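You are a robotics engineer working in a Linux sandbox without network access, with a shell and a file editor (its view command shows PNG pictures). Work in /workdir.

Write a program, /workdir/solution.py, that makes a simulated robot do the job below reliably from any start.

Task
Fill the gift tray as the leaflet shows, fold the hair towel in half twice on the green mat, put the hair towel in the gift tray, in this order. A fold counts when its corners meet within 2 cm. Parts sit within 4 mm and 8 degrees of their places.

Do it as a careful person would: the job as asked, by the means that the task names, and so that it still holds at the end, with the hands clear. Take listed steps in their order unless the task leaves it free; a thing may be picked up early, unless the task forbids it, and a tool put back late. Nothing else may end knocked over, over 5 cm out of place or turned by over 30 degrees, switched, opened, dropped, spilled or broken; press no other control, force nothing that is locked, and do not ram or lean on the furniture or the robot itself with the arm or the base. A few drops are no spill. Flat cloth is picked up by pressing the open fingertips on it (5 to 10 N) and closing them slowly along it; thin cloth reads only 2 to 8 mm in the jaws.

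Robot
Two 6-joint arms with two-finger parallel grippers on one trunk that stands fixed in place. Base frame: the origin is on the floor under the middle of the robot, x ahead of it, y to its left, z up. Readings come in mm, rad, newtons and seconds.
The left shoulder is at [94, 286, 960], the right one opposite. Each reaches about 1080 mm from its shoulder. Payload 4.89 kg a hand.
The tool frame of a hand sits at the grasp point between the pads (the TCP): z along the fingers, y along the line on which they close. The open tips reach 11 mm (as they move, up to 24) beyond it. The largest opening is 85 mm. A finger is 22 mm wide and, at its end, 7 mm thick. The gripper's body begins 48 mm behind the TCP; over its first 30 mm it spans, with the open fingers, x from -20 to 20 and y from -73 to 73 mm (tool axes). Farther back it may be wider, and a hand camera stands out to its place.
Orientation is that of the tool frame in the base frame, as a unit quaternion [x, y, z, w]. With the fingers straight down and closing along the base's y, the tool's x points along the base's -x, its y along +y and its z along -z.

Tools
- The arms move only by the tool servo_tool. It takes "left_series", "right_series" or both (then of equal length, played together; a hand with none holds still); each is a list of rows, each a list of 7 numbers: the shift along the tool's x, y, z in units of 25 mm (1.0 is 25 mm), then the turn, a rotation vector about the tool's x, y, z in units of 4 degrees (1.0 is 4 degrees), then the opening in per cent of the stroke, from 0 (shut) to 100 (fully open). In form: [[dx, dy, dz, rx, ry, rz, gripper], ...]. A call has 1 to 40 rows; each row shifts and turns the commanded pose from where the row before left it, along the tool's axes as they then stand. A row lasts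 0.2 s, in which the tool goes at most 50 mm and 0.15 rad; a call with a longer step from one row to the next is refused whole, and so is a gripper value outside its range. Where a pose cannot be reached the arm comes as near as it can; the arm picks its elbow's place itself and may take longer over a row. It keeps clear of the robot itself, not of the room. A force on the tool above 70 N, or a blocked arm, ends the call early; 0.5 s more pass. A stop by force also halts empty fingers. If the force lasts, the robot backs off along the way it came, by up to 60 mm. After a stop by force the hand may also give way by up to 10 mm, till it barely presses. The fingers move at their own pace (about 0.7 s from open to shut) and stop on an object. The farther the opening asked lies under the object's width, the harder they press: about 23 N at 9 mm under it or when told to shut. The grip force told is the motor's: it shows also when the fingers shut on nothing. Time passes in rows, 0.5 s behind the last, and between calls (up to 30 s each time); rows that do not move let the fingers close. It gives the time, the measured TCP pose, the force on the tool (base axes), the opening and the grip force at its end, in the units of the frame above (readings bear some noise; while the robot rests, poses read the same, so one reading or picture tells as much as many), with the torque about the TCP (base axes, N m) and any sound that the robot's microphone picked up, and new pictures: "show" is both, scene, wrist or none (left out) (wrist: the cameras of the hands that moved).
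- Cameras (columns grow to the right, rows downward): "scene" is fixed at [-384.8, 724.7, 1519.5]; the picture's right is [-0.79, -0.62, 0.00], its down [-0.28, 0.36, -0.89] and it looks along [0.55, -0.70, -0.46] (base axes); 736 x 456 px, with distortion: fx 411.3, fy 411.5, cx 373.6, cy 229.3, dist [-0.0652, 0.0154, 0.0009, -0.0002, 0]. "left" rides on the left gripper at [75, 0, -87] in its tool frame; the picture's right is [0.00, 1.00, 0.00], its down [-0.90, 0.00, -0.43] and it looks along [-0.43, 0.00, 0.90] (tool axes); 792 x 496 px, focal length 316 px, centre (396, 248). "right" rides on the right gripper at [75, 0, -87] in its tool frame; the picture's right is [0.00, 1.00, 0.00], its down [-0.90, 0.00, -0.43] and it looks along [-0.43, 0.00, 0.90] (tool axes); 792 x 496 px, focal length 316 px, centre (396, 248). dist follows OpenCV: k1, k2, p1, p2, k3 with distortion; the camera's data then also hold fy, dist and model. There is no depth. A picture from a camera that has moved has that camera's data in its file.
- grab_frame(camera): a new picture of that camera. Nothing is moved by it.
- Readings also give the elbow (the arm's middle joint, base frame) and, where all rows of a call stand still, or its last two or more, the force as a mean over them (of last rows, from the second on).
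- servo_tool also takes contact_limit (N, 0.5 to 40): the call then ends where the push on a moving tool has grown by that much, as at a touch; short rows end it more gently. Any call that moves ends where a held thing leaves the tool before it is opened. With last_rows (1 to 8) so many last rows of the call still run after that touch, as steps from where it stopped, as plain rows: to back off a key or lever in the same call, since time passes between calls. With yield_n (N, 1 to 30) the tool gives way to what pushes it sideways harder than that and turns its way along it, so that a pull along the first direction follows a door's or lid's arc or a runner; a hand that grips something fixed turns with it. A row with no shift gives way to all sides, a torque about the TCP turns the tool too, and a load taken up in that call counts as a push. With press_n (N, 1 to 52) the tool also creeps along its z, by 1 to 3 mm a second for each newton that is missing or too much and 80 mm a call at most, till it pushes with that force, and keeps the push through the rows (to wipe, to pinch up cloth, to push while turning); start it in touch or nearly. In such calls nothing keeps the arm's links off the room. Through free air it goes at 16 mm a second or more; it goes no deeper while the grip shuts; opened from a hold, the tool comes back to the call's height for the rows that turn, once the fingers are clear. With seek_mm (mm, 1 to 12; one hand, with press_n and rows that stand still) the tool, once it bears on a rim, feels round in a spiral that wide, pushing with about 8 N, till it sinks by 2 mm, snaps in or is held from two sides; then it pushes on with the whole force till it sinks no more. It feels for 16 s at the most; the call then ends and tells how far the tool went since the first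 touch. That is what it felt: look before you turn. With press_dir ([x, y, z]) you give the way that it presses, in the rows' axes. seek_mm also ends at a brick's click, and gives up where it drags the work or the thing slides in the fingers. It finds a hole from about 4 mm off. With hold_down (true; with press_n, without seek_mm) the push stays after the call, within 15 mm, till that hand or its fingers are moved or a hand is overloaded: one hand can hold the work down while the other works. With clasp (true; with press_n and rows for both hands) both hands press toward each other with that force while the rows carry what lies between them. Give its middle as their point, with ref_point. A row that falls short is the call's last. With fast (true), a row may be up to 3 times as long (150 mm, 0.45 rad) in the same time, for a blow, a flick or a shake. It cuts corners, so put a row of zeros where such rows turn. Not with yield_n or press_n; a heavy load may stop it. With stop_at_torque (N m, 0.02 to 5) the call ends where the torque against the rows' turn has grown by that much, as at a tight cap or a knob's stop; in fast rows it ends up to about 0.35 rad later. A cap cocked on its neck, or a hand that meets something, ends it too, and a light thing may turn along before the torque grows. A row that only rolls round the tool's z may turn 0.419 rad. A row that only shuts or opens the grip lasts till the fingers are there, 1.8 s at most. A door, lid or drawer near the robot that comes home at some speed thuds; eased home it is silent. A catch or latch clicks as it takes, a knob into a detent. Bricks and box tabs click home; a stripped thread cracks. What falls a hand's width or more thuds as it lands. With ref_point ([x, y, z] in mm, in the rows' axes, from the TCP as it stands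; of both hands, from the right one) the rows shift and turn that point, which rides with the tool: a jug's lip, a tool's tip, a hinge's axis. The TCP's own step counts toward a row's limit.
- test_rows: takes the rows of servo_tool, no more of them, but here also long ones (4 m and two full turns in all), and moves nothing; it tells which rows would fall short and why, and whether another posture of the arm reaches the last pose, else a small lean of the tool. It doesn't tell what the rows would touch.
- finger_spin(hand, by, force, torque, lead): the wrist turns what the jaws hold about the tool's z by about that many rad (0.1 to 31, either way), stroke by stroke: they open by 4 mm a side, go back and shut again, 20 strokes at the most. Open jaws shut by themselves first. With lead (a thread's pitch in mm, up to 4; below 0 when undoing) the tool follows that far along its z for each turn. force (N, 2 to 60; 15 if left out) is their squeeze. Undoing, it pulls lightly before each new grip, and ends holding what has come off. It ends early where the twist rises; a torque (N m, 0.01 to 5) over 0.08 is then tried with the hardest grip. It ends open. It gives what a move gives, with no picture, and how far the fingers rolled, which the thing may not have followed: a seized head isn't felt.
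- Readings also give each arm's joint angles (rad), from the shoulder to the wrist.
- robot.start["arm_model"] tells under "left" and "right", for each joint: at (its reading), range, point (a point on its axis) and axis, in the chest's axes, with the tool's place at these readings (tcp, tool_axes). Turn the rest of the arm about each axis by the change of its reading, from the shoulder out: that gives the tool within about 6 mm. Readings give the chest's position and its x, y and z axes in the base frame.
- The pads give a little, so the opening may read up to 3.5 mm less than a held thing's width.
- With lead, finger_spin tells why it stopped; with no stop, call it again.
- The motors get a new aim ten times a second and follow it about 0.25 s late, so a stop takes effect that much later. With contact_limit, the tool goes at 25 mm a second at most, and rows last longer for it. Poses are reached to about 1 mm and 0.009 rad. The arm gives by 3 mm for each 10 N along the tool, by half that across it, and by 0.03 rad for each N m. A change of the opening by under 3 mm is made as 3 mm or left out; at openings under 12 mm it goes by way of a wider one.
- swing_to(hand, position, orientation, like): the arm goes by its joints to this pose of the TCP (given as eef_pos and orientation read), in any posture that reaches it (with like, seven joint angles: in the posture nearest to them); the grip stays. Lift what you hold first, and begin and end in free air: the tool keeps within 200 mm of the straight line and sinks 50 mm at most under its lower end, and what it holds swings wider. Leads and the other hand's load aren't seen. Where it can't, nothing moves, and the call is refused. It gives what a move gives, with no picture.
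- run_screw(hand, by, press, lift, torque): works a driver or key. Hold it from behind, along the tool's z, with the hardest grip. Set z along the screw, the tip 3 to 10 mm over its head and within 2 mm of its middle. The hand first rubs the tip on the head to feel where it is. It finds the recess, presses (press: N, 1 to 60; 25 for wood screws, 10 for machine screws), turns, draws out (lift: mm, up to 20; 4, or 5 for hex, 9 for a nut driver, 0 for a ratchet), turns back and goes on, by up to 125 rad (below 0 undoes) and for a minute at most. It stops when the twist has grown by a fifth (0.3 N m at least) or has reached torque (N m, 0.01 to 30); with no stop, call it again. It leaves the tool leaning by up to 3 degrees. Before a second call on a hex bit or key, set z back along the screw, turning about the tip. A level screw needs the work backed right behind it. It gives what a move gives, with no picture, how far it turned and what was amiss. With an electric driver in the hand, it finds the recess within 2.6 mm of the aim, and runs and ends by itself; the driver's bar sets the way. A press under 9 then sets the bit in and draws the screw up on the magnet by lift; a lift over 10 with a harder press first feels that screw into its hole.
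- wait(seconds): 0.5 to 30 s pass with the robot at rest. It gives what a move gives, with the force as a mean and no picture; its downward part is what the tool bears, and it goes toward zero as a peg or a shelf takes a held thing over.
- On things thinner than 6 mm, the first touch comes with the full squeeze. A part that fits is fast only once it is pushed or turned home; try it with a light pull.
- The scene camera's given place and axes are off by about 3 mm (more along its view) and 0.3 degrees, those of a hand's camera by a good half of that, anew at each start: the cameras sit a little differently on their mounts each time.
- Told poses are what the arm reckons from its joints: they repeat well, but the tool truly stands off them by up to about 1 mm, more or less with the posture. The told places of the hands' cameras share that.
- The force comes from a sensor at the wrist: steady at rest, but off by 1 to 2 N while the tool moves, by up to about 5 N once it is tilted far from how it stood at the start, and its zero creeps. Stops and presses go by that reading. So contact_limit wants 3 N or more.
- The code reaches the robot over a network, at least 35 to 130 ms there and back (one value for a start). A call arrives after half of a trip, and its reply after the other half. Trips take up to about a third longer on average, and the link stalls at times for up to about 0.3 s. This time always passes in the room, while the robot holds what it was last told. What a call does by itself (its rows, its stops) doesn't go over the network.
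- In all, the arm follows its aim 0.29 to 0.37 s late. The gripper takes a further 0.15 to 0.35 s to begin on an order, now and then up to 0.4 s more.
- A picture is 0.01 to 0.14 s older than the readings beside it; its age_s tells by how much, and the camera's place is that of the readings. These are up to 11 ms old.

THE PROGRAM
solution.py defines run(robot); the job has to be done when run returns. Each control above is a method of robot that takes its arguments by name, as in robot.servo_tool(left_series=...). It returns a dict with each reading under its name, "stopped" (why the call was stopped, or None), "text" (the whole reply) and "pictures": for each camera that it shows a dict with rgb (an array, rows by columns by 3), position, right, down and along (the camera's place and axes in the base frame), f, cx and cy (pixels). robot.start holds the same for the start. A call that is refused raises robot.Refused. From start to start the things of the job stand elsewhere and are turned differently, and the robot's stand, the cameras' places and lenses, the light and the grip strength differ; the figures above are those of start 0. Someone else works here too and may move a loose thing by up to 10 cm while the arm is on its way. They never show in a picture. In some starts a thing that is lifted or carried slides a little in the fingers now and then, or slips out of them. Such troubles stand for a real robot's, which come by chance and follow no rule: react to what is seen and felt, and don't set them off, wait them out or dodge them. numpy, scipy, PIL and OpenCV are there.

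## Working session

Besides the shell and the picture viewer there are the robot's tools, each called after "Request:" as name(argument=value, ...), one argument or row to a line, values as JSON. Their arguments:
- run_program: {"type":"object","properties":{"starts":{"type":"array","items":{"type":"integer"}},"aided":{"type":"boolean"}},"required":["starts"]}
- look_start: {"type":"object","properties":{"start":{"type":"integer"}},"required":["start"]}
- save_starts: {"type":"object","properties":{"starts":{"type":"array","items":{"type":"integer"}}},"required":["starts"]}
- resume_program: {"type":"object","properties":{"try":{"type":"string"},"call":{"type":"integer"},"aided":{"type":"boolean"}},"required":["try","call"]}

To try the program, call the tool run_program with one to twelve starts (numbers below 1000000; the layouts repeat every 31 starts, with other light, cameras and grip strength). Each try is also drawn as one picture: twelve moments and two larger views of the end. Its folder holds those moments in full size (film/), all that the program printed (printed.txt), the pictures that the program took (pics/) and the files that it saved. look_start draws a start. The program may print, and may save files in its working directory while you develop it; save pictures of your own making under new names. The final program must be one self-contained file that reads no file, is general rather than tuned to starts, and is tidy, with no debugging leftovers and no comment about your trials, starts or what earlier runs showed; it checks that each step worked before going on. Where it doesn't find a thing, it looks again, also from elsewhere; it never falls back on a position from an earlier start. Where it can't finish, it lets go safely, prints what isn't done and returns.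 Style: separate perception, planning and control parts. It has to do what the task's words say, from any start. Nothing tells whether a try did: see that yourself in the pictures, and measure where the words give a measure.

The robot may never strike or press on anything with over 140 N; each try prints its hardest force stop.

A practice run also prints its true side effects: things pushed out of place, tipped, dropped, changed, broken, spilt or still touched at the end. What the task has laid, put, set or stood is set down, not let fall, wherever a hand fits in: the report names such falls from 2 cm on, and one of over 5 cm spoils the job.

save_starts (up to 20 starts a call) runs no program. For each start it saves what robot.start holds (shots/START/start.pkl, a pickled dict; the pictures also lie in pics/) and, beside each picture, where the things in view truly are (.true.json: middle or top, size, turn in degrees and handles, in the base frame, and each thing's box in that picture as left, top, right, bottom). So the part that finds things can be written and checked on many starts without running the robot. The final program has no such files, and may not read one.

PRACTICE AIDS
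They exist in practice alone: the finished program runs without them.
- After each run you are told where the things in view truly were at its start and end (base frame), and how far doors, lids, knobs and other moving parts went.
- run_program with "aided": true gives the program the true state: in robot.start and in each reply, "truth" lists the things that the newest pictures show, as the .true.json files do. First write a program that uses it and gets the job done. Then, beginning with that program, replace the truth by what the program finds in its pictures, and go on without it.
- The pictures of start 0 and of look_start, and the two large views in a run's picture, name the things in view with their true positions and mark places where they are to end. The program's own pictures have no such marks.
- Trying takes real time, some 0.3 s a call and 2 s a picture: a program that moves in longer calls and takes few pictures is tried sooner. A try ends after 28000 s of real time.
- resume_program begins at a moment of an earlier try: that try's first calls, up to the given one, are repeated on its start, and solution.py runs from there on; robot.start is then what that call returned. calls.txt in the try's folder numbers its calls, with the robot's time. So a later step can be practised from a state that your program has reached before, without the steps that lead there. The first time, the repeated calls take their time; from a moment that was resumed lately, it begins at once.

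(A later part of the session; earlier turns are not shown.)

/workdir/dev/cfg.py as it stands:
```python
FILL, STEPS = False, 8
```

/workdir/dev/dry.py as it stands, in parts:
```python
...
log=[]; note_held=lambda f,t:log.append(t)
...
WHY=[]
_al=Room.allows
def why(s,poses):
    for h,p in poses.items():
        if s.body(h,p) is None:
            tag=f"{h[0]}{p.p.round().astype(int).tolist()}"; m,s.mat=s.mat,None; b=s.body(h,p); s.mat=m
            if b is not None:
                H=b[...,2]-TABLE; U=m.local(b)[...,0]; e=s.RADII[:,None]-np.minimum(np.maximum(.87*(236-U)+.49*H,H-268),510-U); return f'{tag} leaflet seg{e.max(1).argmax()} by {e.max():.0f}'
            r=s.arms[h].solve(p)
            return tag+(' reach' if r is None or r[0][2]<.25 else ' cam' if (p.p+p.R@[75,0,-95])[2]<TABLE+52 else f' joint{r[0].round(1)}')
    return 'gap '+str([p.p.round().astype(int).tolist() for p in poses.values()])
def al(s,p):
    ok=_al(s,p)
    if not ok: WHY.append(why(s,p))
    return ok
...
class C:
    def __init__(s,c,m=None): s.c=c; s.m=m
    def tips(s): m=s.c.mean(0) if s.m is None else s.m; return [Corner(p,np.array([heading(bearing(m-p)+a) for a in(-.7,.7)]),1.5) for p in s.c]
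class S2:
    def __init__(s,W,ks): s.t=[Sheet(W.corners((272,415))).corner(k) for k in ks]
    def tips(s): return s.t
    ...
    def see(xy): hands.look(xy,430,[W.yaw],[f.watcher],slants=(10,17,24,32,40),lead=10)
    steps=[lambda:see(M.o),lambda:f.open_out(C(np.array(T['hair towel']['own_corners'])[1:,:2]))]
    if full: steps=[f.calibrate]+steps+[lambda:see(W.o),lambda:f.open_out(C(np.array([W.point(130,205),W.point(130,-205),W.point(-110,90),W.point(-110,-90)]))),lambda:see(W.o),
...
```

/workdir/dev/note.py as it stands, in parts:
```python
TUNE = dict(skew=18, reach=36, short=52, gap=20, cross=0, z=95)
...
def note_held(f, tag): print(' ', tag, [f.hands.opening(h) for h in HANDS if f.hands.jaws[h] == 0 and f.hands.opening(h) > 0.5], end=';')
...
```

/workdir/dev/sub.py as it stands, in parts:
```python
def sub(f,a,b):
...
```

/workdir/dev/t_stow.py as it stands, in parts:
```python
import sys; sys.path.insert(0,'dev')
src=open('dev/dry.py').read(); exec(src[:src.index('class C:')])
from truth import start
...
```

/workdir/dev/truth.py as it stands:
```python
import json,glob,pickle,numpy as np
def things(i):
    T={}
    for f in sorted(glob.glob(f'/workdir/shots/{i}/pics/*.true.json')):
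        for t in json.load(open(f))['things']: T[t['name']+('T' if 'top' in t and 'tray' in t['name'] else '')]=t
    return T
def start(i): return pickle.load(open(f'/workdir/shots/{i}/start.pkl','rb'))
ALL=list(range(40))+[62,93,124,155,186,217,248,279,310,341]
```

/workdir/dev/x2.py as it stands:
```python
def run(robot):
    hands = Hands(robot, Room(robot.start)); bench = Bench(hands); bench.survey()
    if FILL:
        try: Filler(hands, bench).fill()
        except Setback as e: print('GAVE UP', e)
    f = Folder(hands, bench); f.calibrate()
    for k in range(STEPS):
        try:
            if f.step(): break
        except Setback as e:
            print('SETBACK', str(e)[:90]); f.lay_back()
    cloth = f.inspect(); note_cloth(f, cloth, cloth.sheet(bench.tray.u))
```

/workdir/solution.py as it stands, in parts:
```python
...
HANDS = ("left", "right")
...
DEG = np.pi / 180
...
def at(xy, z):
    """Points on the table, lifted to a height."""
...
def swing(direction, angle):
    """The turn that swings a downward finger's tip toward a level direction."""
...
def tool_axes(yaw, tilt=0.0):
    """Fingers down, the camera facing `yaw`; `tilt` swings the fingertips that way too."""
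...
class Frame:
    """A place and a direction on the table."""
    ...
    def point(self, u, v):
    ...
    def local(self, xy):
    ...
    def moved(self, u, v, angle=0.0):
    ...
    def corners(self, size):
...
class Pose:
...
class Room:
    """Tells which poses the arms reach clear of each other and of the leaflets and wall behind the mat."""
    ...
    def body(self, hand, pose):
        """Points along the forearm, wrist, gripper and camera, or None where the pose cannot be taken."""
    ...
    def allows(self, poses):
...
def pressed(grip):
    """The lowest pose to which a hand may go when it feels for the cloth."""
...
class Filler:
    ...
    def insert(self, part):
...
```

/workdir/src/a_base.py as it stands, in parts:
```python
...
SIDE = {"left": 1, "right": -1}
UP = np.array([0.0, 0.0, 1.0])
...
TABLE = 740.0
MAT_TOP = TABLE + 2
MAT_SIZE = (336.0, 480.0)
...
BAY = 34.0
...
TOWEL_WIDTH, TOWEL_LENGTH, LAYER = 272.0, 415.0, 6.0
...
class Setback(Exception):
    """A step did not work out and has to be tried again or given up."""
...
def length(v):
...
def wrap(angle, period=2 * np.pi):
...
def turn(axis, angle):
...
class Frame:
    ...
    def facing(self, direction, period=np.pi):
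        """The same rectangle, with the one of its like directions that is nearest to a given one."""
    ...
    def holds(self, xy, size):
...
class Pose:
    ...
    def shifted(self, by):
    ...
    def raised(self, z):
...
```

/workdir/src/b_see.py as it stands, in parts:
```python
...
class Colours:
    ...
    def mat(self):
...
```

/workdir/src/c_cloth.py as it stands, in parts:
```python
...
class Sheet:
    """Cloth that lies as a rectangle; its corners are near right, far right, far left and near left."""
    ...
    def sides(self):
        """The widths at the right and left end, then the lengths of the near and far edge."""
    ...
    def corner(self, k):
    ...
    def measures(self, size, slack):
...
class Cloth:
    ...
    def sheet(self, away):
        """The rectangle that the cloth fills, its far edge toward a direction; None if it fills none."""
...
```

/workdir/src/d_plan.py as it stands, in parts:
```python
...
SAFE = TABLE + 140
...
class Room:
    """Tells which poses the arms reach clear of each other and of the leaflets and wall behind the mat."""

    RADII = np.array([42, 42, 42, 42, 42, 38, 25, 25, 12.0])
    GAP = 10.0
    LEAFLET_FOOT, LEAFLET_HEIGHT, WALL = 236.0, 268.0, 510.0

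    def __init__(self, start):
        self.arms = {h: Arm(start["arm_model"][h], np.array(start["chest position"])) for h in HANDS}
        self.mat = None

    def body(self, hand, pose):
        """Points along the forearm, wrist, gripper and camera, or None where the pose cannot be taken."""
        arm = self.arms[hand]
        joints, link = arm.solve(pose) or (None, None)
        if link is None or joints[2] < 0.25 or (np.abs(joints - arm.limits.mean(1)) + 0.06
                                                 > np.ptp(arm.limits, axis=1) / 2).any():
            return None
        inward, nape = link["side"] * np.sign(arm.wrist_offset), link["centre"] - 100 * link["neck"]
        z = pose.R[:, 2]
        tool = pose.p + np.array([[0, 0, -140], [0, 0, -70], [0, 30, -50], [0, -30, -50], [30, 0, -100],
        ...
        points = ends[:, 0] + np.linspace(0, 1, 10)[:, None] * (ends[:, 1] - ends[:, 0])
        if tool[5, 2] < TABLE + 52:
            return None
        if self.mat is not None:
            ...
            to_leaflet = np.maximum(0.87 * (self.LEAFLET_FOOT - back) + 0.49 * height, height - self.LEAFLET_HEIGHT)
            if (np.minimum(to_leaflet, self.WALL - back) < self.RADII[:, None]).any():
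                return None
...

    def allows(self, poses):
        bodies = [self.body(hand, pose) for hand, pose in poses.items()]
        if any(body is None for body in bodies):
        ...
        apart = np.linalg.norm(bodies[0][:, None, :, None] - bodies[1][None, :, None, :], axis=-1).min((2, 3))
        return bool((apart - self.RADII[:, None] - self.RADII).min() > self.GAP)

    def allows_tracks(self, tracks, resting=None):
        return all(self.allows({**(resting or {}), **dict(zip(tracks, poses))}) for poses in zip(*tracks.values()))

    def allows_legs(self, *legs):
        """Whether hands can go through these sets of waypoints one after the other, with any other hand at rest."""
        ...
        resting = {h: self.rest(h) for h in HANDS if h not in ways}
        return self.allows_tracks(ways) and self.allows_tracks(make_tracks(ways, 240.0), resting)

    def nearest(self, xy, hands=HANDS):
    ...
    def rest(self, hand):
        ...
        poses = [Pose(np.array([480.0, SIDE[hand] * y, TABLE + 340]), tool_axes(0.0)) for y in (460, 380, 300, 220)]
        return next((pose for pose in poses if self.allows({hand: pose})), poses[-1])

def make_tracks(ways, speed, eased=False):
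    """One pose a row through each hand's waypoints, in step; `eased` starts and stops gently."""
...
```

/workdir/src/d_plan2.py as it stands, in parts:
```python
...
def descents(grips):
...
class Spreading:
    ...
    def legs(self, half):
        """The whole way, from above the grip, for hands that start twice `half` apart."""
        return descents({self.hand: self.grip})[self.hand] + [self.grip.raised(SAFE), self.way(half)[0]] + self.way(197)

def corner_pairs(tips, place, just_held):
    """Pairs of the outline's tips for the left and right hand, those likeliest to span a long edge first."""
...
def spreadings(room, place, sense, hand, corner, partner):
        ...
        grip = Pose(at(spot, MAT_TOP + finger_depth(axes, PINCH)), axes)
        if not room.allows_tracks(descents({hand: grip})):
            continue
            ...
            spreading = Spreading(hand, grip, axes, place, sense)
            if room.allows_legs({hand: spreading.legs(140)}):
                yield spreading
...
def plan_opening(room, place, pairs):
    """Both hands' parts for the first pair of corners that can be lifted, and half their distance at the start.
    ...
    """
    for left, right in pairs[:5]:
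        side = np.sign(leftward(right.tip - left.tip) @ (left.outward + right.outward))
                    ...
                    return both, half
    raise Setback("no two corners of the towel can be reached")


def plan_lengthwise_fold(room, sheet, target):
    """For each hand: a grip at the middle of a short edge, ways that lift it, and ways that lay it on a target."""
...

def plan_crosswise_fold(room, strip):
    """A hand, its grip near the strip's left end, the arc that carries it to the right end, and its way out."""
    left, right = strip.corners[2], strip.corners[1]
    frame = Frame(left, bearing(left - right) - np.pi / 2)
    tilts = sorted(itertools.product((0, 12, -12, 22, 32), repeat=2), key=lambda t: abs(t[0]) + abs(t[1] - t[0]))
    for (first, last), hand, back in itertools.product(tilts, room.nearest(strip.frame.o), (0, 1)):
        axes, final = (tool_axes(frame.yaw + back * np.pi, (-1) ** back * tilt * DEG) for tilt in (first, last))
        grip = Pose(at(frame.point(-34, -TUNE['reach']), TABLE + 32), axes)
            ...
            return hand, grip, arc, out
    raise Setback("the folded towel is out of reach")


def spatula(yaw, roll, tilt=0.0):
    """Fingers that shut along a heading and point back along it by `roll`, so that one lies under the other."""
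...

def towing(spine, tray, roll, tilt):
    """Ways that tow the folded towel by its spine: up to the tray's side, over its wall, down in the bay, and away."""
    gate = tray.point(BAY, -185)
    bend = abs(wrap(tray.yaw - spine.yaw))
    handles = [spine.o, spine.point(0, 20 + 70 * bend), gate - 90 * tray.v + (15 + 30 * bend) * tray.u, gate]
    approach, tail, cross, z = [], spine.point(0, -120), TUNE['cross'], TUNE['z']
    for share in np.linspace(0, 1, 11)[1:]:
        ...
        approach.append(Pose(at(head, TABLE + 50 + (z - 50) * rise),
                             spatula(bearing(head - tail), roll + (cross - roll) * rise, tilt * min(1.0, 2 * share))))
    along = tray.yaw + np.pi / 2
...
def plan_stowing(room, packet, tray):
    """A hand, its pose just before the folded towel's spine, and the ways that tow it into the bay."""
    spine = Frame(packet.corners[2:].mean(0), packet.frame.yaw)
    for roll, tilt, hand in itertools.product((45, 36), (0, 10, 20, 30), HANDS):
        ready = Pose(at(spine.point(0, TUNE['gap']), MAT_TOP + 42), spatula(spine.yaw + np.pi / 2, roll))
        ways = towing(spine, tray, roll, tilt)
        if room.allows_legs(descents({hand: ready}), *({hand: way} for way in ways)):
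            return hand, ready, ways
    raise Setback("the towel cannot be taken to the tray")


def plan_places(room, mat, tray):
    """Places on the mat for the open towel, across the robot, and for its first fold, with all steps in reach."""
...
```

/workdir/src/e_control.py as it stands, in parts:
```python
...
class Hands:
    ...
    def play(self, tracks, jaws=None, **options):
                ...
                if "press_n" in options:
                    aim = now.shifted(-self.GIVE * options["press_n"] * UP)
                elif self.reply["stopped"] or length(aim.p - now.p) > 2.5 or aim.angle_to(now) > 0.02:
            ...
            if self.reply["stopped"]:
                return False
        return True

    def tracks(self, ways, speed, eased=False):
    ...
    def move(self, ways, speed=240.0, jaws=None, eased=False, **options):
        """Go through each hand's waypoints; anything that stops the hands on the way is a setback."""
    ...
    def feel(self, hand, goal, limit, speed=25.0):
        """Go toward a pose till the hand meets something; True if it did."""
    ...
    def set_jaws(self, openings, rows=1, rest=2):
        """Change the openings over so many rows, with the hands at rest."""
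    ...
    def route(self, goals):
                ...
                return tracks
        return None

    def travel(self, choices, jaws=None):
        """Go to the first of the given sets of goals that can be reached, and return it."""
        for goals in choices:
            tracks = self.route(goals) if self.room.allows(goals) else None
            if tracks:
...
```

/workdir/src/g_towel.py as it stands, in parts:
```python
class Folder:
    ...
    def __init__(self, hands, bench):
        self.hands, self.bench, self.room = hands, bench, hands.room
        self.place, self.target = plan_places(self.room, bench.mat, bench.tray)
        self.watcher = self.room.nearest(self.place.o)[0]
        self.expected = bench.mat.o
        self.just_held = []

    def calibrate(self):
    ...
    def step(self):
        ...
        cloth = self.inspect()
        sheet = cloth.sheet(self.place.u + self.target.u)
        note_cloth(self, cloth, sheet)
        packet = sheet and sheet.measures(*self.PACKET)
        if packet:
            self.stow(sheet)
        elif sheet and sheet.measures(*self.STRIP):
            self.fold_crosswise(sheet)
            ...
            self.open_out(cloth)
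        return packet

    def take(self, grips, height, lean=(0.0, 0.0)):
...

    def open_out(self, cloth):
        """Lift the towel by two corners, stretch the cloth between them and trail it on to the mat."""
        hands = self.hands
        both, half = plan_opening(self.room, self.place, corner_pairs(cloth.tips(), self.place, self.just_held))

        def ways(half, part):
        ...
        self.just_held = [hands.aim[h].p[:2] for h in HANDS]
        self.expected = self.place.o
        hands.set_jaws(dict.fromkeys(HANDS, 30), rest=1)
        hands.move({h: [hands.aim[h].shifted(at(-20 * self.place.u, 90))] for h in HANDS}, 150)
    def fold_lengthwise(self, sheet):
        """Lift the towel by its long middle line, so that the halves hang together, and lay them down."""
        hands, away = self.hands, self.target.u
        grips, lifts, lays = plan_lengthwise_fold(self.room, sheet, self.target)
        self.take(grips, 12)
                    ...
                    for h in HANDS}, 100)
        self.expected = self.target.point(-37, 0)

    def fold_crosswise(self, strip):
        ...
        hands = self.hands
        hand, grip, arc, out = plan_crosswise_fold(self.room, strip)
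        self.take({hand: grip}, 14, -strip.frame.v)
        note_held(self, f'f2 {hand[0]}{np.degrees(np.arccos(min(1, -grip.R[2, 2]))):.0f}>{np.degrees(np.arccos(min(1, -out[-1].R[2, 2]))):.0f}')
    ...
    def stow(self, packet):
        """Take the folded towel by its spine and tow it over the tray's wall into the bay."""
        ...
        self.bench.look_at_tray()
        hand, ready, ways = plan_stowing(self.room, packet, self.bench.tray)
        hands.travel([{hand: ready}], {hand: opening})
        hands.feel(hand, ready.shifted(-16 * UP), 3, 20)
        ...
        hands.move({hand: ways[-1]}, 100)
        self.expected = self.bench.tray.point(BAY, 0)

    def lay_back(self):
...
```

```bash
cd /workdir && cat > dev/t_strip.py <<'E'
import sys; sys.path.insert(0,'dev')
exec(open('solution.py').read())
from truth import start,things
size=np.array([141,420.])
def f2(R,F,mirror):
    best=None
    for hand in HANDS:
      for back in (0,1):
        def ok(p): return R.allows({hand:p})
        G=[t for t in (0,12,-12,22,-22,32) if ok(pressed(Pose(at(F.point(36,mirror*174),772),tool_axes(F.yaw+back*np.pi,(-1)**back*t*DEG)))) and ok(Pose(at(F.point(36,mirror*174),880),tool_axes(F.yaw+back*np.pi,(-1)**back*t*DEG)))]
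        if not G: continue
        E=[t for t in (0,12,-12,22,-22,32) if ok(Pose(at(F.point(36,-mirror*158),784),swing(mirror*F.v,45*DEG)@tool_axes(F.yaw+back*np.pi,(-1)**back*t*DEG)))and ok(Pose(at(F.point(36,-mirror*198),834),swing(mirror*F.v,45*DEG)@tool_axes(F.yaw+back*np.pi,(-1)**back*t*DEG)))]
        for g in G:
            for e in E:
                c=(abs(g)+abs(g-e),hand[0],g,e)
                if best is None or c<best: best=c
    return best
for i in (3,17):
    m=things(i).get('green mat') or dict(top=[855,175],yaw=0); M=Frame(np.array(m['top'][:2],float),np.pi/2); R=Room(start(i)); R.mat=M; tray=M.moved(55,390)
    for mirror in (1,-1):
      for ang in (-50,-35,-20,0,20,35,50,65):
        res=[]
        for x in range(690,880,20):
            for u in range(-30,41,10):
                F=Frame(np.array([x,M.o[1]+u],float),ang*DEG); c=F.corners(size); L=M.local(c)
                if L[:,0].min()<-215 or L[:,0].max()>222 or L[:,1].max()>246: continue
                b=f2(R,F,mirror)
                if b: res.append((b[0],abs(u-10),x,u,b[1:]))
        if res: print(i,mirror,ang,len(res),min(res))
E
python3 dev/t_strip.py
```

```text
3 1 -50 8 (12, 0, 830, 10, ('l', 12, 12))
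3 1 -35 5 (0, 10, 790, 0, ('l', 0, 0))
3 1 0 16 (12, 10, 690, 0, ('l', 0, 12))
3 1 35 2 (32, 10, 790, 0, ('r', 32, 32))
17 1 -35 1 (0, 10, 790, 0, ('l', 0, 0))
17 1 0 8 (22, 0, 690, 10, ('r', 22, 22))
17 1 35 3 (22, 10, 790, 0, ('r', 12, 22))
17 -1 35 5 (22, 10, 790, 0, ('r', 12, 22))
17 -1 50 4 (32, 0, 830, 10, ('r', 32, 32))
```

```bash
cd /workdir
python3 - <<'E'
import sys,re; sys.path.insert(0,'dev')
from sub import sub
s=open('src/d_plan2.py').read()
a=s.index("def plan_lengthwise_fold"); b=s.index("def plan_crosswise_fold")
s=s[:a]+'''def plan_lengthwise_fold(room, sheet):
    """For each hand: a grip at the middle of a short edge, and ways that lift it and lay it down toward the robot."""
    frame, grips, lifts, lays = sheet.frame, {}, {}, {}
    path = [(0, 30, 0, 1), (0, 120, 14, 0.45), (70, 172, 25, 0),
            (20, 145, 30, 0), (-20, 110, 38, 0), (-85, 45, 48, 0), (-105, 26.5, 50, 0)]
    for hand, end in zip(HANDS, (sheet.corners[2:], sheet.corners[:2])):
        spot = end.mean(0) - SIDE[hand] * 18 * frame.v + 2 * frame.u
        for share, tilt in itertools.product((1.0, 0.75), (8, 0, -8, 16, -16, 24, -24)):
            way = [Pose(at(spot + u * frame.u, TABLE + height), swing(frame.u, share * roll * DEG)
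                        @ tool_axes(frame.yaw + (skew * TUNE['skew'] - SIDE[hand] * 90) * DEG, tilt * DEG))
                   for u, height, roll, skew in path]
            if room.allows_legs(descents({hand: way[0]}), {hand: way}):
                grips[hand], lifts[hand], lays[hand] = way[0], way[1:3], way[3:]
                break
    if len(grips) < 2:
        raise Setback("the open towel is out of reach")
    return grips, lifts, lays


'''+s[b:]
s=s.replace("def plan_crosswise_fold(room, strip):","def plan_crosswise_fold(room, strip, leeway):")
s=s.replace('''    """A hand, its grip near the strip's left end, the arc that carries it to the right end, and its way out."""
''','''    """A hand, its grip near the strip's left end, the arc that carries it to the right end, and its way out.

    The hand's tilt and the change of it on the way add up to `leeway` degrees at the most. None if that is too little.
    """
''')
s=s.replace('''    tilts = sorted(itertools.product((0, 12, -12, 22, 32), repeat=2), key=lambda t: abs(t[0]) + abs(t[1] - t[0]))
    for (first, last), hand, back in itertools.product(tilts, room.nearest(strip.frame.o), (0, 1)):
''','''    tilts = sorted((abs(a) + abs(b - a), a, b) for a, b in itertools.product((0, 12, -12, 22, 32), repeat=2))
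    for (awkward, first, last), hand, back in itertools.product(tilts, room.nearest(strip.frame.o), (0, 1)):
        if awkward > leeway:
            break
''')
s=s.replace('''    raise Setback("the folded towel is out of reach")
''','''    return None
''')
s=s.replace("def towing(spine, tray, roll, tilt):","def towing(spine, tray, tilt):").replace("roll + (cross - roll) * rise","45 + (cross - 45) * rise")
s=s.replace('''    for roll, tilt, hand in itertools.product((45, 36), (0, 10, 20, 30), HANDS):
        ready = Pose(at(spine.point(0, TUNE['gap']), MAT_TOP + 42), spatula(spine.yaw + np.pi / 2, roll))
        ways = towing(spine, tray, roll, tilt)
''','''    ready = Pose(at(spine.point(0, TUNE['gap']), MAT_TOP + 42), spatula(spine.yaw + np.pi / 2, 45))
    for tilt, hand in itertools.product((0, 10, 20, 30), HANDS):
        ways = towing(spine, tray, tilt)
''')
s=s.replace('''    bend = abs(wrap(tray.yaw - spine.yaw))
    handles = [spine.o, spine.point(0, 20 + 70 * bend), gate - 90 * tray.v + (15 + 30 * bend) * tray.u, gate]
''','''    run = length(gate - spine.o)
    handles = [spine.o, spine.point(0, 0.1 * run), gate - 0.4 * run * tray.v + 0.12 * ((gate - spine.o) @ tray.u) * tray.u, gate]
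''')
a=s.index("def plan_places")
s=s[:a]+'''def plan_place(mat):
    """The place for the open towel: across the robot, on the mat, and as near to the middle of the reach as it can be."""
    square = mat if abs(wrap(mat.yaw)) < 55 * DEG else mat.facing([1.0, 0.0], np.pi / 2)
    extent = np.abs(square.local(mat.corners(MAT_SIZE))).max(0)
    slack = np.maximum(extent - [TOWEL_WIDTH / 2, TOWEL_LENGTH / 2 + 6], 0)
    place = square.moved(*np.clip(square.local([793.0, 0.0]), -slack, slack))
    return Frame(place.o + 10 * mat.u * (slack.min() == 0), place.yaw)


def plan_strip_place(room, strip, mat):
    """The nearest frame on the mat at which the strip could be folded with ease, and the leeway needed there."""
    size = strip.sides[[0, 2]]
    moves = itertools.product(range(-100, 41, 20), range(-48, 49, 12), (0, 15, -15))
    frames = [strip.frame.moved(u, v, angle * DEG) for u, v, angle in sorted(moves, key=lambda m: length(m * np.array([1, 1, 6])))]
    room_on_mat = np.maximum(MAT_SIZE, TOWEL_LENGTH + 12)
    frames = [frame for frame in frames if mat.holds(frame.corners(size), room_on_mat).all()
              and mat.holds(frame.corners(size * [1, 0.7]), MAT_SIZE).all()]
    for leeway, frame in itertools.product((12, 22, 44), frames):
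        if plan_crosswise_fold(room, Sheet(frame.corners(size)), leeway):
            return frame, leeway
    raise Setback("the folded towel cannot be brought within reach")


def plan_slide(room, start, goal, opening):
    """A hand, and the poses between which its spread fingers push the cloth from one frame to another."""
    for tilt, hand, about in itertools.product((0, 15, 30), room.nearest((start.o + goal.o) / 2), (0, 180)):
        axes = tool_axes(start.yaw + about * DEG, (-1) ** (about > 0) * tilt * DEG)
        first = Pose(at(start.o, TABLE + 75), axes)
        last = Pose(at(goal.o, TABLE + 75), turn(UP, wrap(goal.yaw - start.yaw)) @ axes)
        if room.allows_legs(descents({hand: first}), {hand: [pressed(last), last.raised(SAFE)]}):
            return hand, first, last
    raise Setback("the towel is out of reach")


'''
s=s.replace("def plan_slide(room, start, goal, opening):","def plan_slide(room, start, goal):")
s=s.replace('''    raise Setback("the towel cannot be taken to the tray")''','''    return None''').replace('''    raise Setback("no two corners of the towel can be reached")''','''    return None''').replace("for left, right in pairs[:5]:","for left, right in pairs:")
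open('src/d_plan2.py','w').write(s)

s=open('src/g_towel.py').read()
s=s.replace("self.place, self.target = plan_places(self.room, bench.mat, bench.tray)","self.place = plan_place(bench.mat)")
s=s.replace("hands, away = self.hands, self.target.u","hands, away = self.hands, sheet.frame.u").replace("sheet, self.target)","sheet)").replace("self.expected = self.target.point(-37, 0)","self.expected = sheet.frame.point(-37, 0)")
s=s.replace("        self.just_held = []\n","        self.away = self.place.u\n        self.just_held = []\n        self.leeway = 12\n")
s=s.replace("cloth.sheet(self.place.u + self.target.u)","cloth.sheet(self.away)")
s=s.replace('''        packet = sheet and sheet.measures(*self.PACKET)
        if packet:
            self.stow(sheet)
        elif sheet and sheet.measures(*self.STRIP):''','''        if sheet and sheet.measures(*self.PACKET):
            return self.stow(sheet)
        if sheet and sheet.measures(*self.STRIP):''').replace("        return packet\n","        return False\n")
s=s.replace('''    def open_out(self''','''    def slide(self, start, goal):
        """Push the towel over the mat with two fingertips."""
        hands = self.hands
        hand, first, last = plan_slide(self.room, start, goal)
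        hands.travel([{hand: first}], {hand: 70})
        note_held(self, f'slide {hand[0]} {start.local(goal.o).round()} {wrap(goal.yaw - start.yaw) / DEG:.0f}')
        hands.feel(hand, pressed(first), 3)
        hands.move({hand: [last.raised(hands.aim[hand].p[2])]}, 70, eased=True,
                   press_n=3, press_dir=[float(v) for v in -first.R[2]])
        hands.move({hand: [hands.aim[hand].raised(SAFE)]}, 120)
        self.expected = goal.o

    def open_out(self''')
s=s.replace('''        hands = self.hands
        both, half = plan_opening(self.room, self.place, corner_pairs(cloth.tips(), self.place, self.just_held))
''','''        hands, place = self.hands, self.place
        pairs = corner_pairs(cloth.tips(), place, self.just_held)
        astray = length(cloth.centre - place.o) > 40
        plan = plan_opening(self.room, place, pairs[:1] if astray else pairs[:5])
        if plan is None and astray:
            return self.slide(Frame(cloth.centre, place.yaw), place)
        if plan is None:
            raise Setback("no two corners of the towel can be reached")
        both, half = plan
''')
s=s.replace("        self.expected = self.place.o\n        hands.set_jaws(dict.fromkeys(HANDS, 30)","        self.expected, self.away = place.o, place.u\n        hands.set_jaws(dict.fromkeys(HANDS, 30)")
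s=s.replace('''        hand, grip, arc, out = plan_crosswise_fold(self.room, strip)
''','''        plan = plan_crosswise_fold(self.room, strip, self.leeway)
        if plan is None:
            goal, self.leeway = plan_strip_place(self.room, strip, self.bench.mat)
            if length(goal.o - strip.frame.o) > 1 or goal.yaw != strip.frame.yaw:
                self.leeway += 10
                return self.slide(strip.frame, goal)
            plan = plan_crosswise_fold(self.room, strip, self.leeway)
        hand, grip, arc, out = plan
''')
s=s.replace('''        hand, ready, ways = plan_stowing(self.room, packet, self.bench.tray)
''','''        tray = self.bench.tray
        lined_up = abs(wrap(packet.frame.yaw - tray.yaw)) < 30 * DEG and self.bench.mat.holds(packet.corners, np.add(MAT_SIZE, 10)).all()
        plan = lined_up and plan_stowing(self.room, packet, tray)
        if not plan:
            self.slide(packet.frame, Frame(self.bench.mat.point(tray.u @ (tray.o - self.bench.mat.o), 0), tray.yaw))
            self.away = tray.u
            return False
        hand, ready, ways = plan
''')
s=s.replace("        self.expected = self.bench.tray.point(BAY, 0)\n","        self.expected = tray.point(BAY, 0)\n        return True\n")
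open('src/g_towel.py','w').write(s)
sub('e_control.py','''                    aim = now.shifted(-self.GIVE * options["press_n"] * UP)''','''                    aim = now.shifted(-self.GIVE * options["press_n"] * UP)''')

s=open('dev/dry.py').read()
a=s.index("    steps=[lambda:see(M.o)"); 
s=s[:a]+'''    heap=np.array(T['hair towel']['own_corners'])[1:,:2]; St={}
    _slide=f.slide
    def slide(a,b): _slide(a,b); St['to']=b; St['by']=b.o-a.o
    f.slide=slide
    def again(fn,arg,nxt):
        St.clear(); fn(arg)
        if St: see(f.expected); arg=nxt(St.copy()); St.clear(); fn(arg); assert not St,'slid twice'
        return arg
    def folds():
        strip=again(f.fold_crosswise,Sheet(W.moved(-34,0).corners((140,420))),lambda s:Sheet(s['to'].corners((140,420))))
        see(f.expected); again(f.stow,Sheet(strip.frame.moved(0,-102).corners((140,215))),lambda s:Sheet(s['to'].corners((140,215))))
    steps=[lambda:see(M.o),lambda:again(f.open_out,C(heap),lambda s:C(heap+s['by']))]
    if full: steps=[f.calibrate]+steps+[lambda:see(W.o),lambda:f.open_out(C(np.array([W.point(130,205),W.point(130,-205),W.point(-110,90),W.point(-110,-90)]))),lambda:see(W.o),
        lambda:f.open_out(S2(W,(0,3))),lambda:f.open_out(S2(W,(1,2))),lambda:f.fold_lengthwise(Sheet(W.corners((272,415)))),lambda:see(W.point(-37,0)),folds]
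    bad=False
    for k,s in enumerate(steps):
        WHY.clear()
        try: s()
        except (Setback,AssertionError) as e: log.append(f'\\n   <<{k} {str(e)[:14]}: {[w for w in WHY if '[480' not in w][:1]} .. {WHY[-1:]}>>'); bad=True
    if full or bad: print(i,M.o,round(M.yaw/DEG),W.o.round(),' '.join(x for x in log if x[:4] not in('open','half','f1') and x[0]!='L'),f'{time.time()-t:.0f}s')
'''
s=s.replace("s.c=c; s.m=m","s.c=c; s.m=m; s.centre=(c.min(0)+c.max(0))/2").replace("for k in ks]","for k in ks]; s.centre=W.o")
open('dev/dry.py','w').write(s)
E
bash dev/b.sh dev/cfg.py dev/x2.py; timeout 550 python3 dev/dry.py | cut -c1-300
```

```text
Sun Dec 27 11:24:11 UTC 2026
0 [ 775. -155.] 0 [ 793. -128.] o-10,32/0,20 o+114,20/0,20 o-10,32/0,20 o+114,20/0,20 f2 r0>0 spine l 2s
1 [ 825. -205.] 0 [ 793. -178.] o-114,44/0,20 o+126,20/0,20 o-10,44/0,20 o+114,20/0,20 f2 r0>0 spine l 2s
3 [855. 175.] 90 [793. 185.] o+10,20/0,20 o-114,44/0,44 o-114,44/0,44 o+114,20/14,20 
   <<8 the open towel: ['l[795, 374, 758] leaflet seg1 by 43'] .. ['l[690, 374, 766] leaflet seg1 by 4']>> slide l [-20. -12.] 0 f2 l0>12 slide l [116. 159.] 90 spine r 3s
4 [ 825. -105.] 0 [793. -78.] o-10,32/14,20 o+114,20/0,20 o-10,32/0,20 o+114,20/0,20 f2 r0>0 spine l 2s
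5 [825.  -5.] 0 [793.   0.] o-10,20/0,20 o+10,20/0,20 o-10,20/0,20 o+10,20/0,20 f2 r12>12 spine l 2s
7 [ 775. -105.] 0 [793. -78.] o-10,32/0,20 o+114,20/0,20 o-10,32/0,20 o+114,20/0,20 f2 r0>0 spine l 2s
8 [775.  -5.] 0 [793.   0.] o-10,20/0,20 o+10,20/0,20 o-10,20/0,20 o+10,20/0,20 f2 r12>12 spine l 2s
9 [775. -55.] 0 [793. -28.] o-10,32/0,20 o+10,20/0,20 o-10,32/0,20 o+10,20/0,20 f2 r12>12 spine l 2s
12 [825. -55.] 0 [793. -28.] o-10,32/0,20 o+10,20/0,20 o-10,32/0,20 o+10,20/0,20 f2 r12>12 spine l 2s
14 [775.  45.] 0 [793.  18.] o-10,20/0,20 
   <<2 the arms canno: ['l[733, 216, 1085] joint[ 0.1  0.3  1.5  2.1  1.6 -3. ]'] .. ['r[983, -176, 1020] reach']>> o+10,20/0,20 o-10,20/0,20 
   <<6 the arms canno: ['l[670, 198, 880] joint[ 0.1  0.5  1.6  2.1  1.6 -3. ]'] .. ['r[983, -176, 1020] reach']>> o+10,20/0,20 slide l [-20.   0.] 0 f2 r12>12 spine l 2s
17 [855.  75.] 90 [793.  85.] slide l [-146.   16.] 0 o+10,20/0,20 o+114,20/0,20 o+126,20/0,20 o+126,20/14,20 
   <<8 the open towel: ['l[795, 274, 758] leaflet seg1 by 56'] .. ['l[480, 460, 1080] leaflet seg1 by 31']>> slide l [-40. -12.] 0 f2 r22>22 slide l [136. 159.] 90 spine r 5s
20 [ 799. -269.] 45 [ 803. -228.] o-138,20/14,44 o+10,20/26,20 o-10,20/0,44 o+10,20/26,20 slide r [-20. -12.] -15 f2 r0>12 spine l 3s
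28 [825.  95.] 0 [793.  68.] o-10,20/14,32 o+10,20/14,20 o-10,20/0,32 o+10,20/14,20 slide l [20. 24.] -15 f2 l0>12 spine l 3s
```

```bash
cd /workdir && cat > dev/t_f1.py <<'E'
import sys; sys.path.insert(0,'dev')
exec(open('solution.py').read())
from truth import start,things
for i,y in ((3,175),(17,75)):
    M=Frame(np.array([855,y],float),np.pi/2); R=Room(start(i))
    def by(p):
        b=R.body('left',p)
        if b is None: return 99
        H=b[...,2]-TABLE; U=M.local(b)[...,0]; return round((R.RADII[:,None]-np.minimum(np.maximum(.87*(236-U)+.49*H,H-268),510-U)).max())
    for name,x,z,roll,sk in (('pinch',795,758,0,18),('lay50',690,766,50,0),('lay40',690,766,40,0),('lay30',690,766,30,0),('out',645,846,50,0)):
        print(i,name,[by(Pose(np.array([x,y+199,z]),swing([1,0],roll*DEG)@tool_axes((sk-90)*DEG,-t*DEG))) for t in (8,16,24,32,40)],[by(Pose(np.array([x,y+199,z]),swing([1,0],roll*DEG)@tool_axes((sk+90)*DEG,t*DEG))) for t in (16,24,32)])
E
python3 dev/t_f1.py
```

```text
3 pinch [-6, -22, -21, -20, -20] [-22, -21, -20]
3 lay50 [69, 48, 27, 9, -8] [48, 27, 9]
3 lay40 [48, 28, 8, -10, -24] [28, 8, -10]
3 lay30 [29, 9, -10, -25, -24] [9, -10, -25]
3 out [29, 8, -12, -30, -47] [8, -12, -30]
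17 pinch [5, -19, -21, -20, -20] [-19, -21, -20]
17 lay50 [81, 57, 34, 13, -6] [57, 34, 13]
17 lay40 [62, 38, 15, -5, -23] [38, 15, -5]
17 lay30 [43, 20, -2, -21, -24] [20, -2, -21]
17 out [43, 18, -5, -26, -46] [18, -5, -26]
```

```bash
cd /workdir && python3 - <<'E'
import sys,re; sys.path.insert(0,'dev')
from sub import sub
sub('d_plan2.py',"for share, tilt in itertools.product((1.0, 0.75), (8, 0, -8, 16, -16, 24, -24)):","for (share, growth), tilt in itertools.product(((1.0, 0.0), (0.8, 0.022)), (8, 0, -8, 16, -16, 24, -24)):")
sub('d_plan2.py',"- SIDE[hand] * 90) * DEG, tilt * DEG))","- SIDE[hand] * 90) * DEG, tilt * (1 + growth * roll) * DEG))")
sub('d_plan2.py',"""[self.grip.raised(SAFE), self.way(half)[0]] + self.way(197)""","""[self.grip.raised(SAFE), *self.way(half)[:2], self.way(half)[0], *self.way(197)]""")
sub('d_plan2.py',"spreading.legs(140)","spreading.legs(min(length(corner.tip - partner.tip) / 2 - 28, 160))")
sub('d_plan2.py',"if not room.allows_tracks(descents({hand: grip})):","if not room.allows_tracks(descents({hand: grip}), spare=room.SPARE):")
sub('d_plan.py','''    def body(self, hand, pose):''','''    def body(self, hand, pose, spare=0.0):''')
sub('d_plan.py','''        if link is None or joints[2] < 0.25 or (np.abs(joints - arm.limits.mean(1)) + 0.06
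                                                 > np.ptp(arm.limits, axis=1) / 2).any():
''','''        if link is None or joints[2] < 0.17 + 0.04 * spare:
            return None
        if (np.abs(joints - arm.limits.mean(1)) + 0.05 + 0.01 * spare > np.ptp(arm.limits, axis=1) / 2).any():
''')
sub('d_plan.py',"TABLE + 52:","TABLE + 50 + spare:")
sub('d_plan.py',"self.WALL - back) < self.RADII[:, None]).any()","self.WALL - back) < self.RADII[:, None] - 4 + spare).any()")
sub('d_plan.py','''    def allows(self, poses):
        bodies = [self.body(hand, pose) for''','''    def allows(self, poses, spare=0.0):
        bodies = [self.body(hand, pose, spare) for''')
sub('d_plan.py',".min() > self.GAP)",".min() > self.GAP + spare)")
sub('d_plan.py',"    GAP = 10.0\n","    GAP = 8.0\n    SPARE = 4.0  # mm more that plans keep, so that small errors in carrying them out do no harm\n")
sub('d_plan.py','''    def allows_tracks(self, tracks, resting=None):
        return all(self.allows({**(resting or {}), **dict(zip(tracks, poses))}) for poses in zip(*tracks.values()))
''','''    def allows_tracks(self, tracks, resting=None, spare=0.0):
        return all(self.allows({**(resting or {}), **dict(zip(tracks, poses))}, spare) for poses in zip(*tracks.values()))
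''')
sub('d_plan.py',"return self.allows_tracks(ways) and self.allows_tracks(make_tracks(ways, 240.0), resting)","return (self.allows_tracks(ways, resting, self.SPARE)\n                and self.allows_tracks(make_tracks(ways, 240.0), resting, self.SPARE))")
sub('d_plan.py',"if self.allows({hand: pose})), poses[-1])","if self.allows({hand: pose}, 3 * self.SPARE)), poses[-1])")
sub('e_control.py',"if self.room.allows(goals) else None","if self.room.allows(goals, self.room.SPARE / 2) else None")
s=open('dev/dry.py').read()
s=s.replace("def al(s,p):\n    ok=_al(s,p)","def al(s,p,spare=0.):\n    ok=_al(s,p,spare)").replace("WHY.append(why(s,p))","WHY.append(why(s,p,spare))").replace("def why(s,poses):","def why(s,poses,spare):").replace("s.body(h,p)","s.body(h,p,spare)").replace("r[0][2]<.25","r[0][2]<.17+.04*spare")
open('dev/dry.py','w').write(s)
E
bash dev/b.sh dev/cfg.py dev/x2.py; timeout 550 python3 dev/dry.py | cut -c1-300
```

```text
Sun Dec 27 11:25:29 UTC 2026
0 [ 775. -155.] 0 [ 793. -128.] o-10,44/0,20 o+114,20/0,20 o-10,44/0,20 o+114,20/0,20 f2 r0>0 spine l 3s
1 [ 825. -205.] 0 [ 793. -178.] o-126,44/0,20 o+126,20/0,20 o-10,44/0,20 o+114,20/0,20 f2 r0>0 spine l 3s
3 [855. 175.] 90 [793. 185.] o+10,20/0,20 o+114,20/0,20 o+114,20/0,20 o+114,20/26,20 slide l [-20. -12.] 0 f2 l0>12 slide l [116. 159.] 90 spine r 10s
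4 [ 825. -105.] 0 [793. -78.] o-10,32/14,20 o+114,20/0,20 o-10,32/0,20 o+114,20/0,20 f2 r0>0 spine l 3s
5 [825.  -5.] 0 [793.   0.] o-10,32/0,32 o+10,20/0,20 o-10,32/0,32 o+10,20/0,20 slide r [  0. -12.] 0 f2 r12>12 spine l 3s
7 [ 775. -105.] 0 [793. -78.] o-10,32/0,20 o+114,20/0,20 o-10,32/0,20 o+114,20/0,20 f2 r0>0 spine l 3s
8 [775.  -5.] 0 [793.   0.] o-10,32/0,32 o+10,20/0,20 o-10,32/0,32 o+10,20/0,20 slide r [  0. -12.] 0 f2 r12>12 spine l 3s
9 [775. -55.] 0 [793. -28.] o-10,32/0,32 o+10,20/0,20 o-10,32/0,32 o+10,20/0,20 f2 r12>12 spine l 3s
12 [825. -55.] 0 [793. -28.] o-10,32/0,32 o+10,20/0,20 o-10,32/0,32 o+10,20/0,20 f2 r12>12 spine l 3s
14 [775.  45.] 0 [793.  18.] o-10,32/0,32 o+10,20/0,20 o-10,32/0,32 o+10,20/0,20 slide l [-40.   0.] 0 f2 r12>12 spine l 3s
17 [855.  75.] 90 [793.  85.] slide l [-146.   16.] 0 o+10,20/0,20 o+114,20/0,20 o+126,20/0,20 o+126,20/14,20 slide l [-40. -12.] 0 f2 r22>22 slide l [136. 159.] 90 spine r 10s
20 [ 799. -269.] 45 [ 803. -228.] o+114,20/14,20 o-10,20/0,44 o-10,20/0,44 o+10,20/26,20 slide r [-40. -12.] -15 f2 r0>12 spine l 5s
28 [825.  95.] 0 [793.  68.] o+10,20/14,20 o-10,20/0,32 o-10,20/0,32 o+10,20/14,20 slide l [20. 24.] -15 f2 l0>12 spine l 5s
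```

Request:
run_program(
  starts=[4,9,1],
  aided=true,
)

```text
start 4: the program ran to its end; ended at 317 s after 106 calls; force stops 0; side effects: none; picture: runs/034_start4/film.png
truly, at the start (base frame, mm): mini shampoo middle [682.0, 402.0, 782.0], turned -88.0 degrees; mini conditioner middle [671.0, 353.0, 782.0], turned -94.0 degrees; mini shower gel middle [681.0, 245.0, 782.0], turned 113.0 degrees; wrapped soap middle [677.0, 161.0, 760.0], turned 7.0 degrees; hair towel middle [836.0, -169.0, 763.0], its own corners [[842.0, -165.0, 745.0], [967.0, -215.0, 746.0], [857.0, -20.0, 745.0], [692.0, -77.0, 745.0]], 31% lying open; green mat top [825.0, -105.0, 742.0], turned -90.0 degrees; gift tray top [914.0, 285.0, 745.0], turned 180.0 degrees; gift tray middle [880.0, 285.0, 757.0], turned 180.0 degrees
truly, at the end (base frame, mm): mini shampoo middle [682.0, 402.0, 782.0], turned -88.0 degrees; mini conditioner middle [671.0, 353.0, 782.0], turned -94.0 degrees; mini shower gel middle [681.0, 245.0, 782.0], turned 113.0 degrees; wrapped soap middle [702.0, 167.0, 760.0], turned 1.0 degrees; hair towel middle [752.0, -70.0, 750.0], its own corners [[842.0, -178.0, 748.0], [678.0, -305.0, 745.0], [868.0, 40.0, 745.0], [669.0, 155.0, 753.0]], 58% lying open; green mat top [825.0, -105.0, 742.0], turned -90.0 degrees; gift tray top [914.0, 285.0, 745.0], turned 180.0 degrees
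truly, parts that move: red mailer left inner wall turns from 90 (shut) to 0 (open) degrees: -0 at the start, -0 to -0 on the way, -0 at the end; red mailer left outer wall turns from 90 (shut) to 0 (open) degrees: -0 at the start, -0 to -0 on the way, -0 at the end; red mailer left front ear turns from 90 (shut) to 0 (open) degrees: -0 at the start, -0 to -0 on the way, -0 at the end; red mailer left back ear turns from 90 (shut) to 0 (open) degrees: 0 at the start, 0 to 0 on the way, 0 at the end; red mailer left wall top turns from 90 (shut) to 0 (open) degrees: -0 at the start, -0 to -0 on the way, -0 at the end; red mailer left lid wing turns from 90 (shut) to 0 (open) degrees: 0 at the start, 0 to 0 on the way, 0 at the end; red mailer front wall turns from 90 (shut) to 0 (open) degrees: 0 at the start, 0 to 0 on the way, 0 at the end; red mailer lid turns from 90 (shut) to 0 (open) degrees: -0 at the start, -0 to -0 on the way, -0 at the end
shift 2.0 0.5 0.96
t14 a0.33  
  open-1 [(3,31),(1,22)] [4.4, 7.5];  half 194 [4.4, 4.1];t67 a0.61  
  open+1 [(3,38),(0,32)] [8.5, 8.5];  half 159 [7.1, 6.8];t116 a0.55  
  open-1 [(3,26),(1,26)] [8.2, 6.5];  half 195 [7.1, 6.1];t162 a0.61  
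SETBACK the fingers did not get hold of the towel
t181 a0.61  
SETBACK the fingers did not get hold of the towel
t199 a0.61  
SETBACK the fingers did not get hold of the towel
t219 a0.61  
  open+1 [(3,28),(0,32)] [8.5, 8.2];  half 173 [8.2, 6.5];t266 a0.55  
  open-1 [(3,34),(1,29)] [7.5, 7.1];  half 195 [7.5, 4.1];t317 a0.59

start 9: the program ran to its end; ended at 396 s after 119 calls; force stops 0; side effects: wk rinse on the floor; wk gel on the floor; wk soap on the floor; picture: runs/034_start9/film.png
truly, at the start (base frame, mm): mini shampoo middle [624.0, 458.0, 782.0], turned 112.0 degrees; mini conditioner middle [636.0, 375.0, 782.0], turned 97.0 degrees; mini shower gel middle [652.0, 308.0, 782.0], turned -173.0 degrees; wrapped soap middle [624.0, 241.0, 760.0], turned 2.0 degrees; hair towel middle [753.0, -51.0, 764.0], its own corners [[742.0, -62.0, 745.0], [849.0, -164.0, 747.0], [834.0, 73.0, 745.0], [660.0, 89.0, 745.0]], 33% lying open; green mat top [775.0, -55.0, 742.0], turned -90.0 degrees; gift tray top [864.0, 335.0, 745.0], turned 180.0 degrees; gift tray middle [830.0, 335.0, 757.0], turned 180.0 degrees
truly, at the end (base frame, mm): mini shampoo middle [624.0, 458.0, 782.0], turned 112.0 degrees; mini conditioner middle [152.0, 379.0, 16.0], turned 90.0 degrees; mini shower gel middle [-36.0, 252.0, 16.0], turned 77.0 degrees; wrapped soap middle [282.0, 352.0, 14.0], turned 37.0 degrees; hair towel middle [789.0, -55.0, 752.0], its own corners [[815.0, -262.0, 745.0], [826.0, -191.0, 746.0], [668.0, 96.0, 745.0], [926.0, 135.0, 747.0]], 61% lying open; green mat top [775.0, -55.0, 742.0], turned -90.0 degrees; gift tray top [669.0, 283.0, 746.0], turned 177.0 degrees; gift tray middle [635.0, 285.0, 759.0], turned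 177.0 degrees
truly, parts that move: red mailer left inner wall turns from 90 (shut) to 0 (open) degrees: -0 at the start, -0 to -0 on the way, -0 at the end; red mailer left outer wall turns from 90 (shut) to 0 (open) degrees: -0 at the start, -0 to -0 on the way, -0 at the end; red mailer left front ear turns from 90 (shut) to 0 (open) degrees: -0 at the start, -0 to -0 on the way, -0 at the end; red mailer left back ear turns from 90 (shut) to 0 (open) degrees: 0 at the start, 0 to 0 on the way, 0 at the end; red mailer left wall top turns from 90 (shut) to 0 (open) degrees: -0 at the start, -0 to -0 on the way, -0 at the end; red mailer left lid wing turns from 90 (shut) to 0 (open) degrees: 0 at the start, 0 to 0 on the way, 0 at the end; red mailer front wall turns from 90 (shut) to 0 (open) degrees: 0 at the start, 0 to 0 on the way, 0 at the end; red mailer back wall turns from 90 (shut) to 0 (open) degrees: -0 at the start, -0 to -0 on the way, -0 at the end
shift -5.5 4.0 0.97
t15 a0.34  
  open-1 [(3,31),(1,31)] [6.4, 6.4];  half 184 [4.8, 3.6];t66 a0.55  
  open+1 [(3,37),(1,33)] [7.6, 8.0];  half 195 [6.4, 5.6];t115 a0.59  
  open-1 [(3,36),(0,31)] [8.0, 7.6];  half 166 [6.0, 4.4];t165 a0.99 (10,25) 
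  open-1 [(3,130),(0,32)] [23.2, 7.6];  half 194 [7.2];t207 a0.40 (49,71) 
  open-1 [(2,31),(1,37)] [4.4, 7.2];  half 130 [4.4, 6.8];t251 a0.31  
  open+1 [(2,32),(0,32)] [8.0, 7.2];  half 195 [6.0, 6.8];t302 a0.52  
  open-1 [(2,14),(1,33)] [8.4, 6.4];  half 178 [6.8, 6.0];t357 a0.97 (3,20) [274,262,408,412] [[0,2],[-2,-1],[0,4],[11,-32]]
  f1 [33.6, 7.2];t396 a0.60

start 1: the program ran to its end; ended at 369 s after 116 calls; force stops 0; side effects: none; picture: runs/034_start1/film.png
truly, at the start (base frame, mm): mini shampoo middle [714.0, 299.0, 782.0], turned 91.0 degrees; mini conditioner middle [701.0, 216.0, 782.0], turned -80.0 degrees; mini shower gel middle [664.0, 279.0, 782.0], turned -3.0 degrees; wrapped soap middle [698.0, 83.0, 760.0], turned -158.0 degrees; hair towel middle [853.0, -282.0, 763.0], its own corners [[838.0, -298.0, 745.0], [966.0, -384.0, 747.0], [918.0, -146.0, 745.0], [731.0, -173.0, 745.0]], 34% lying open; green mat top [825.0, -205.0, 742.0], turned -90.0 degrees; gift tray top [914.0, 185.0, 745.0], turned 180.0 degrees; gift tray middle [880.0, 185.0, 757.0], turned 180.0 degrees
truly, at the end (base frame, mm): mini shampoo middle [714.0, 299.0, 782.0], turned 91.0 degrees; mini conditioner middle [701.0, 216.0, 782.0], turned -80.0 degrees; mini shower gel middle [664.0, 279.0, 782.0], turned -3.0 degrees; wrapped soap middle [698.0, 83.0, 760.0], turned -158.0 degrees; hair towel middle [854.0, -204.0, 751.0], its own corners [[946.0, -378.0, 745.0], [676.0, -371.0, 764.0], [873.0, -169.0, 745.0], [936.0, 25.0, 745.0]], 54% lying open; green mat top [825.0, -205.0, 742.0], turned -90.0 degrees; gift tray top [914.0, 185.0, 745.0], turned 180.0 degrees
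truly, parts that move: red mailer left inner wall turns from 90 (shut) to 0 (open) degrees: -0 at the start, -0 to -0 on the way, -0 at the end; red mailer left wall top turns from 90 (shut) to 0 (open) degrees: -0 at the start, -0 to -0 on the way, -0 at the end; red mailer left front ear turns from 90 (shut) to 0 (open) degrees: -0 at the start, -0 to -0 on the way, -0 at the end; red mailer left outer wall turns from 90 (shut) to 0 (open) degrees: -0 at the start, -0 to -0 on the way, -0 at the end; red mailer left back ear turns from 90 (shut) to 0 (open) degrees: 0 at the start, 0 to 0 on the way, 0 at the end; red mailer left lid wing turns from 90 (shut) to 0 (open) degrees: 0 at the start, 0 to 0 on the way, 0 at the end; red mailer lid turns from 90 (shut) to 0 (open) degrees: -0 at the start, -0 to -0 on the way, -0 at the end; red mailer front wall turns from 90 (shut) to 0 (open) degrees: 0 at the start, 0 to 0 on the way, 0 at the end
shift 0.0 -3.0 0.94
t14 a0.36  
  open-1 [(3,30),(1,27)] [6.3, 3.3];  half 184 [6.3, 2.7];SETBACK no way to get there
t78 a0.58  
  open+1 [(3,22),(0,29)] [7.2, 2.7];  half 184 [7.2, 2.7];t136 a0.47  
  open-1 [(3,23),(1,30)] [6.3, 8.4];  half 195 [6.0, 7.2];t185 a0.61  
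  open+1 [(3,29),(0,29)] [7.5, 8.1];  half 163 [8.1, 7.5];t234 a0.54  
SETBACK the fingers did not get hold of the towel
t272 a0.55  
  open-1 [(3,33),(1,31)] [6.9, 6.0];  half 195 [6.9, 2.4];t324 a0.61  
  open+1 [(3,30),(0,29)] [8.4, 6.0];  half 173 [7.2, 3.9];t369 a0.56
```

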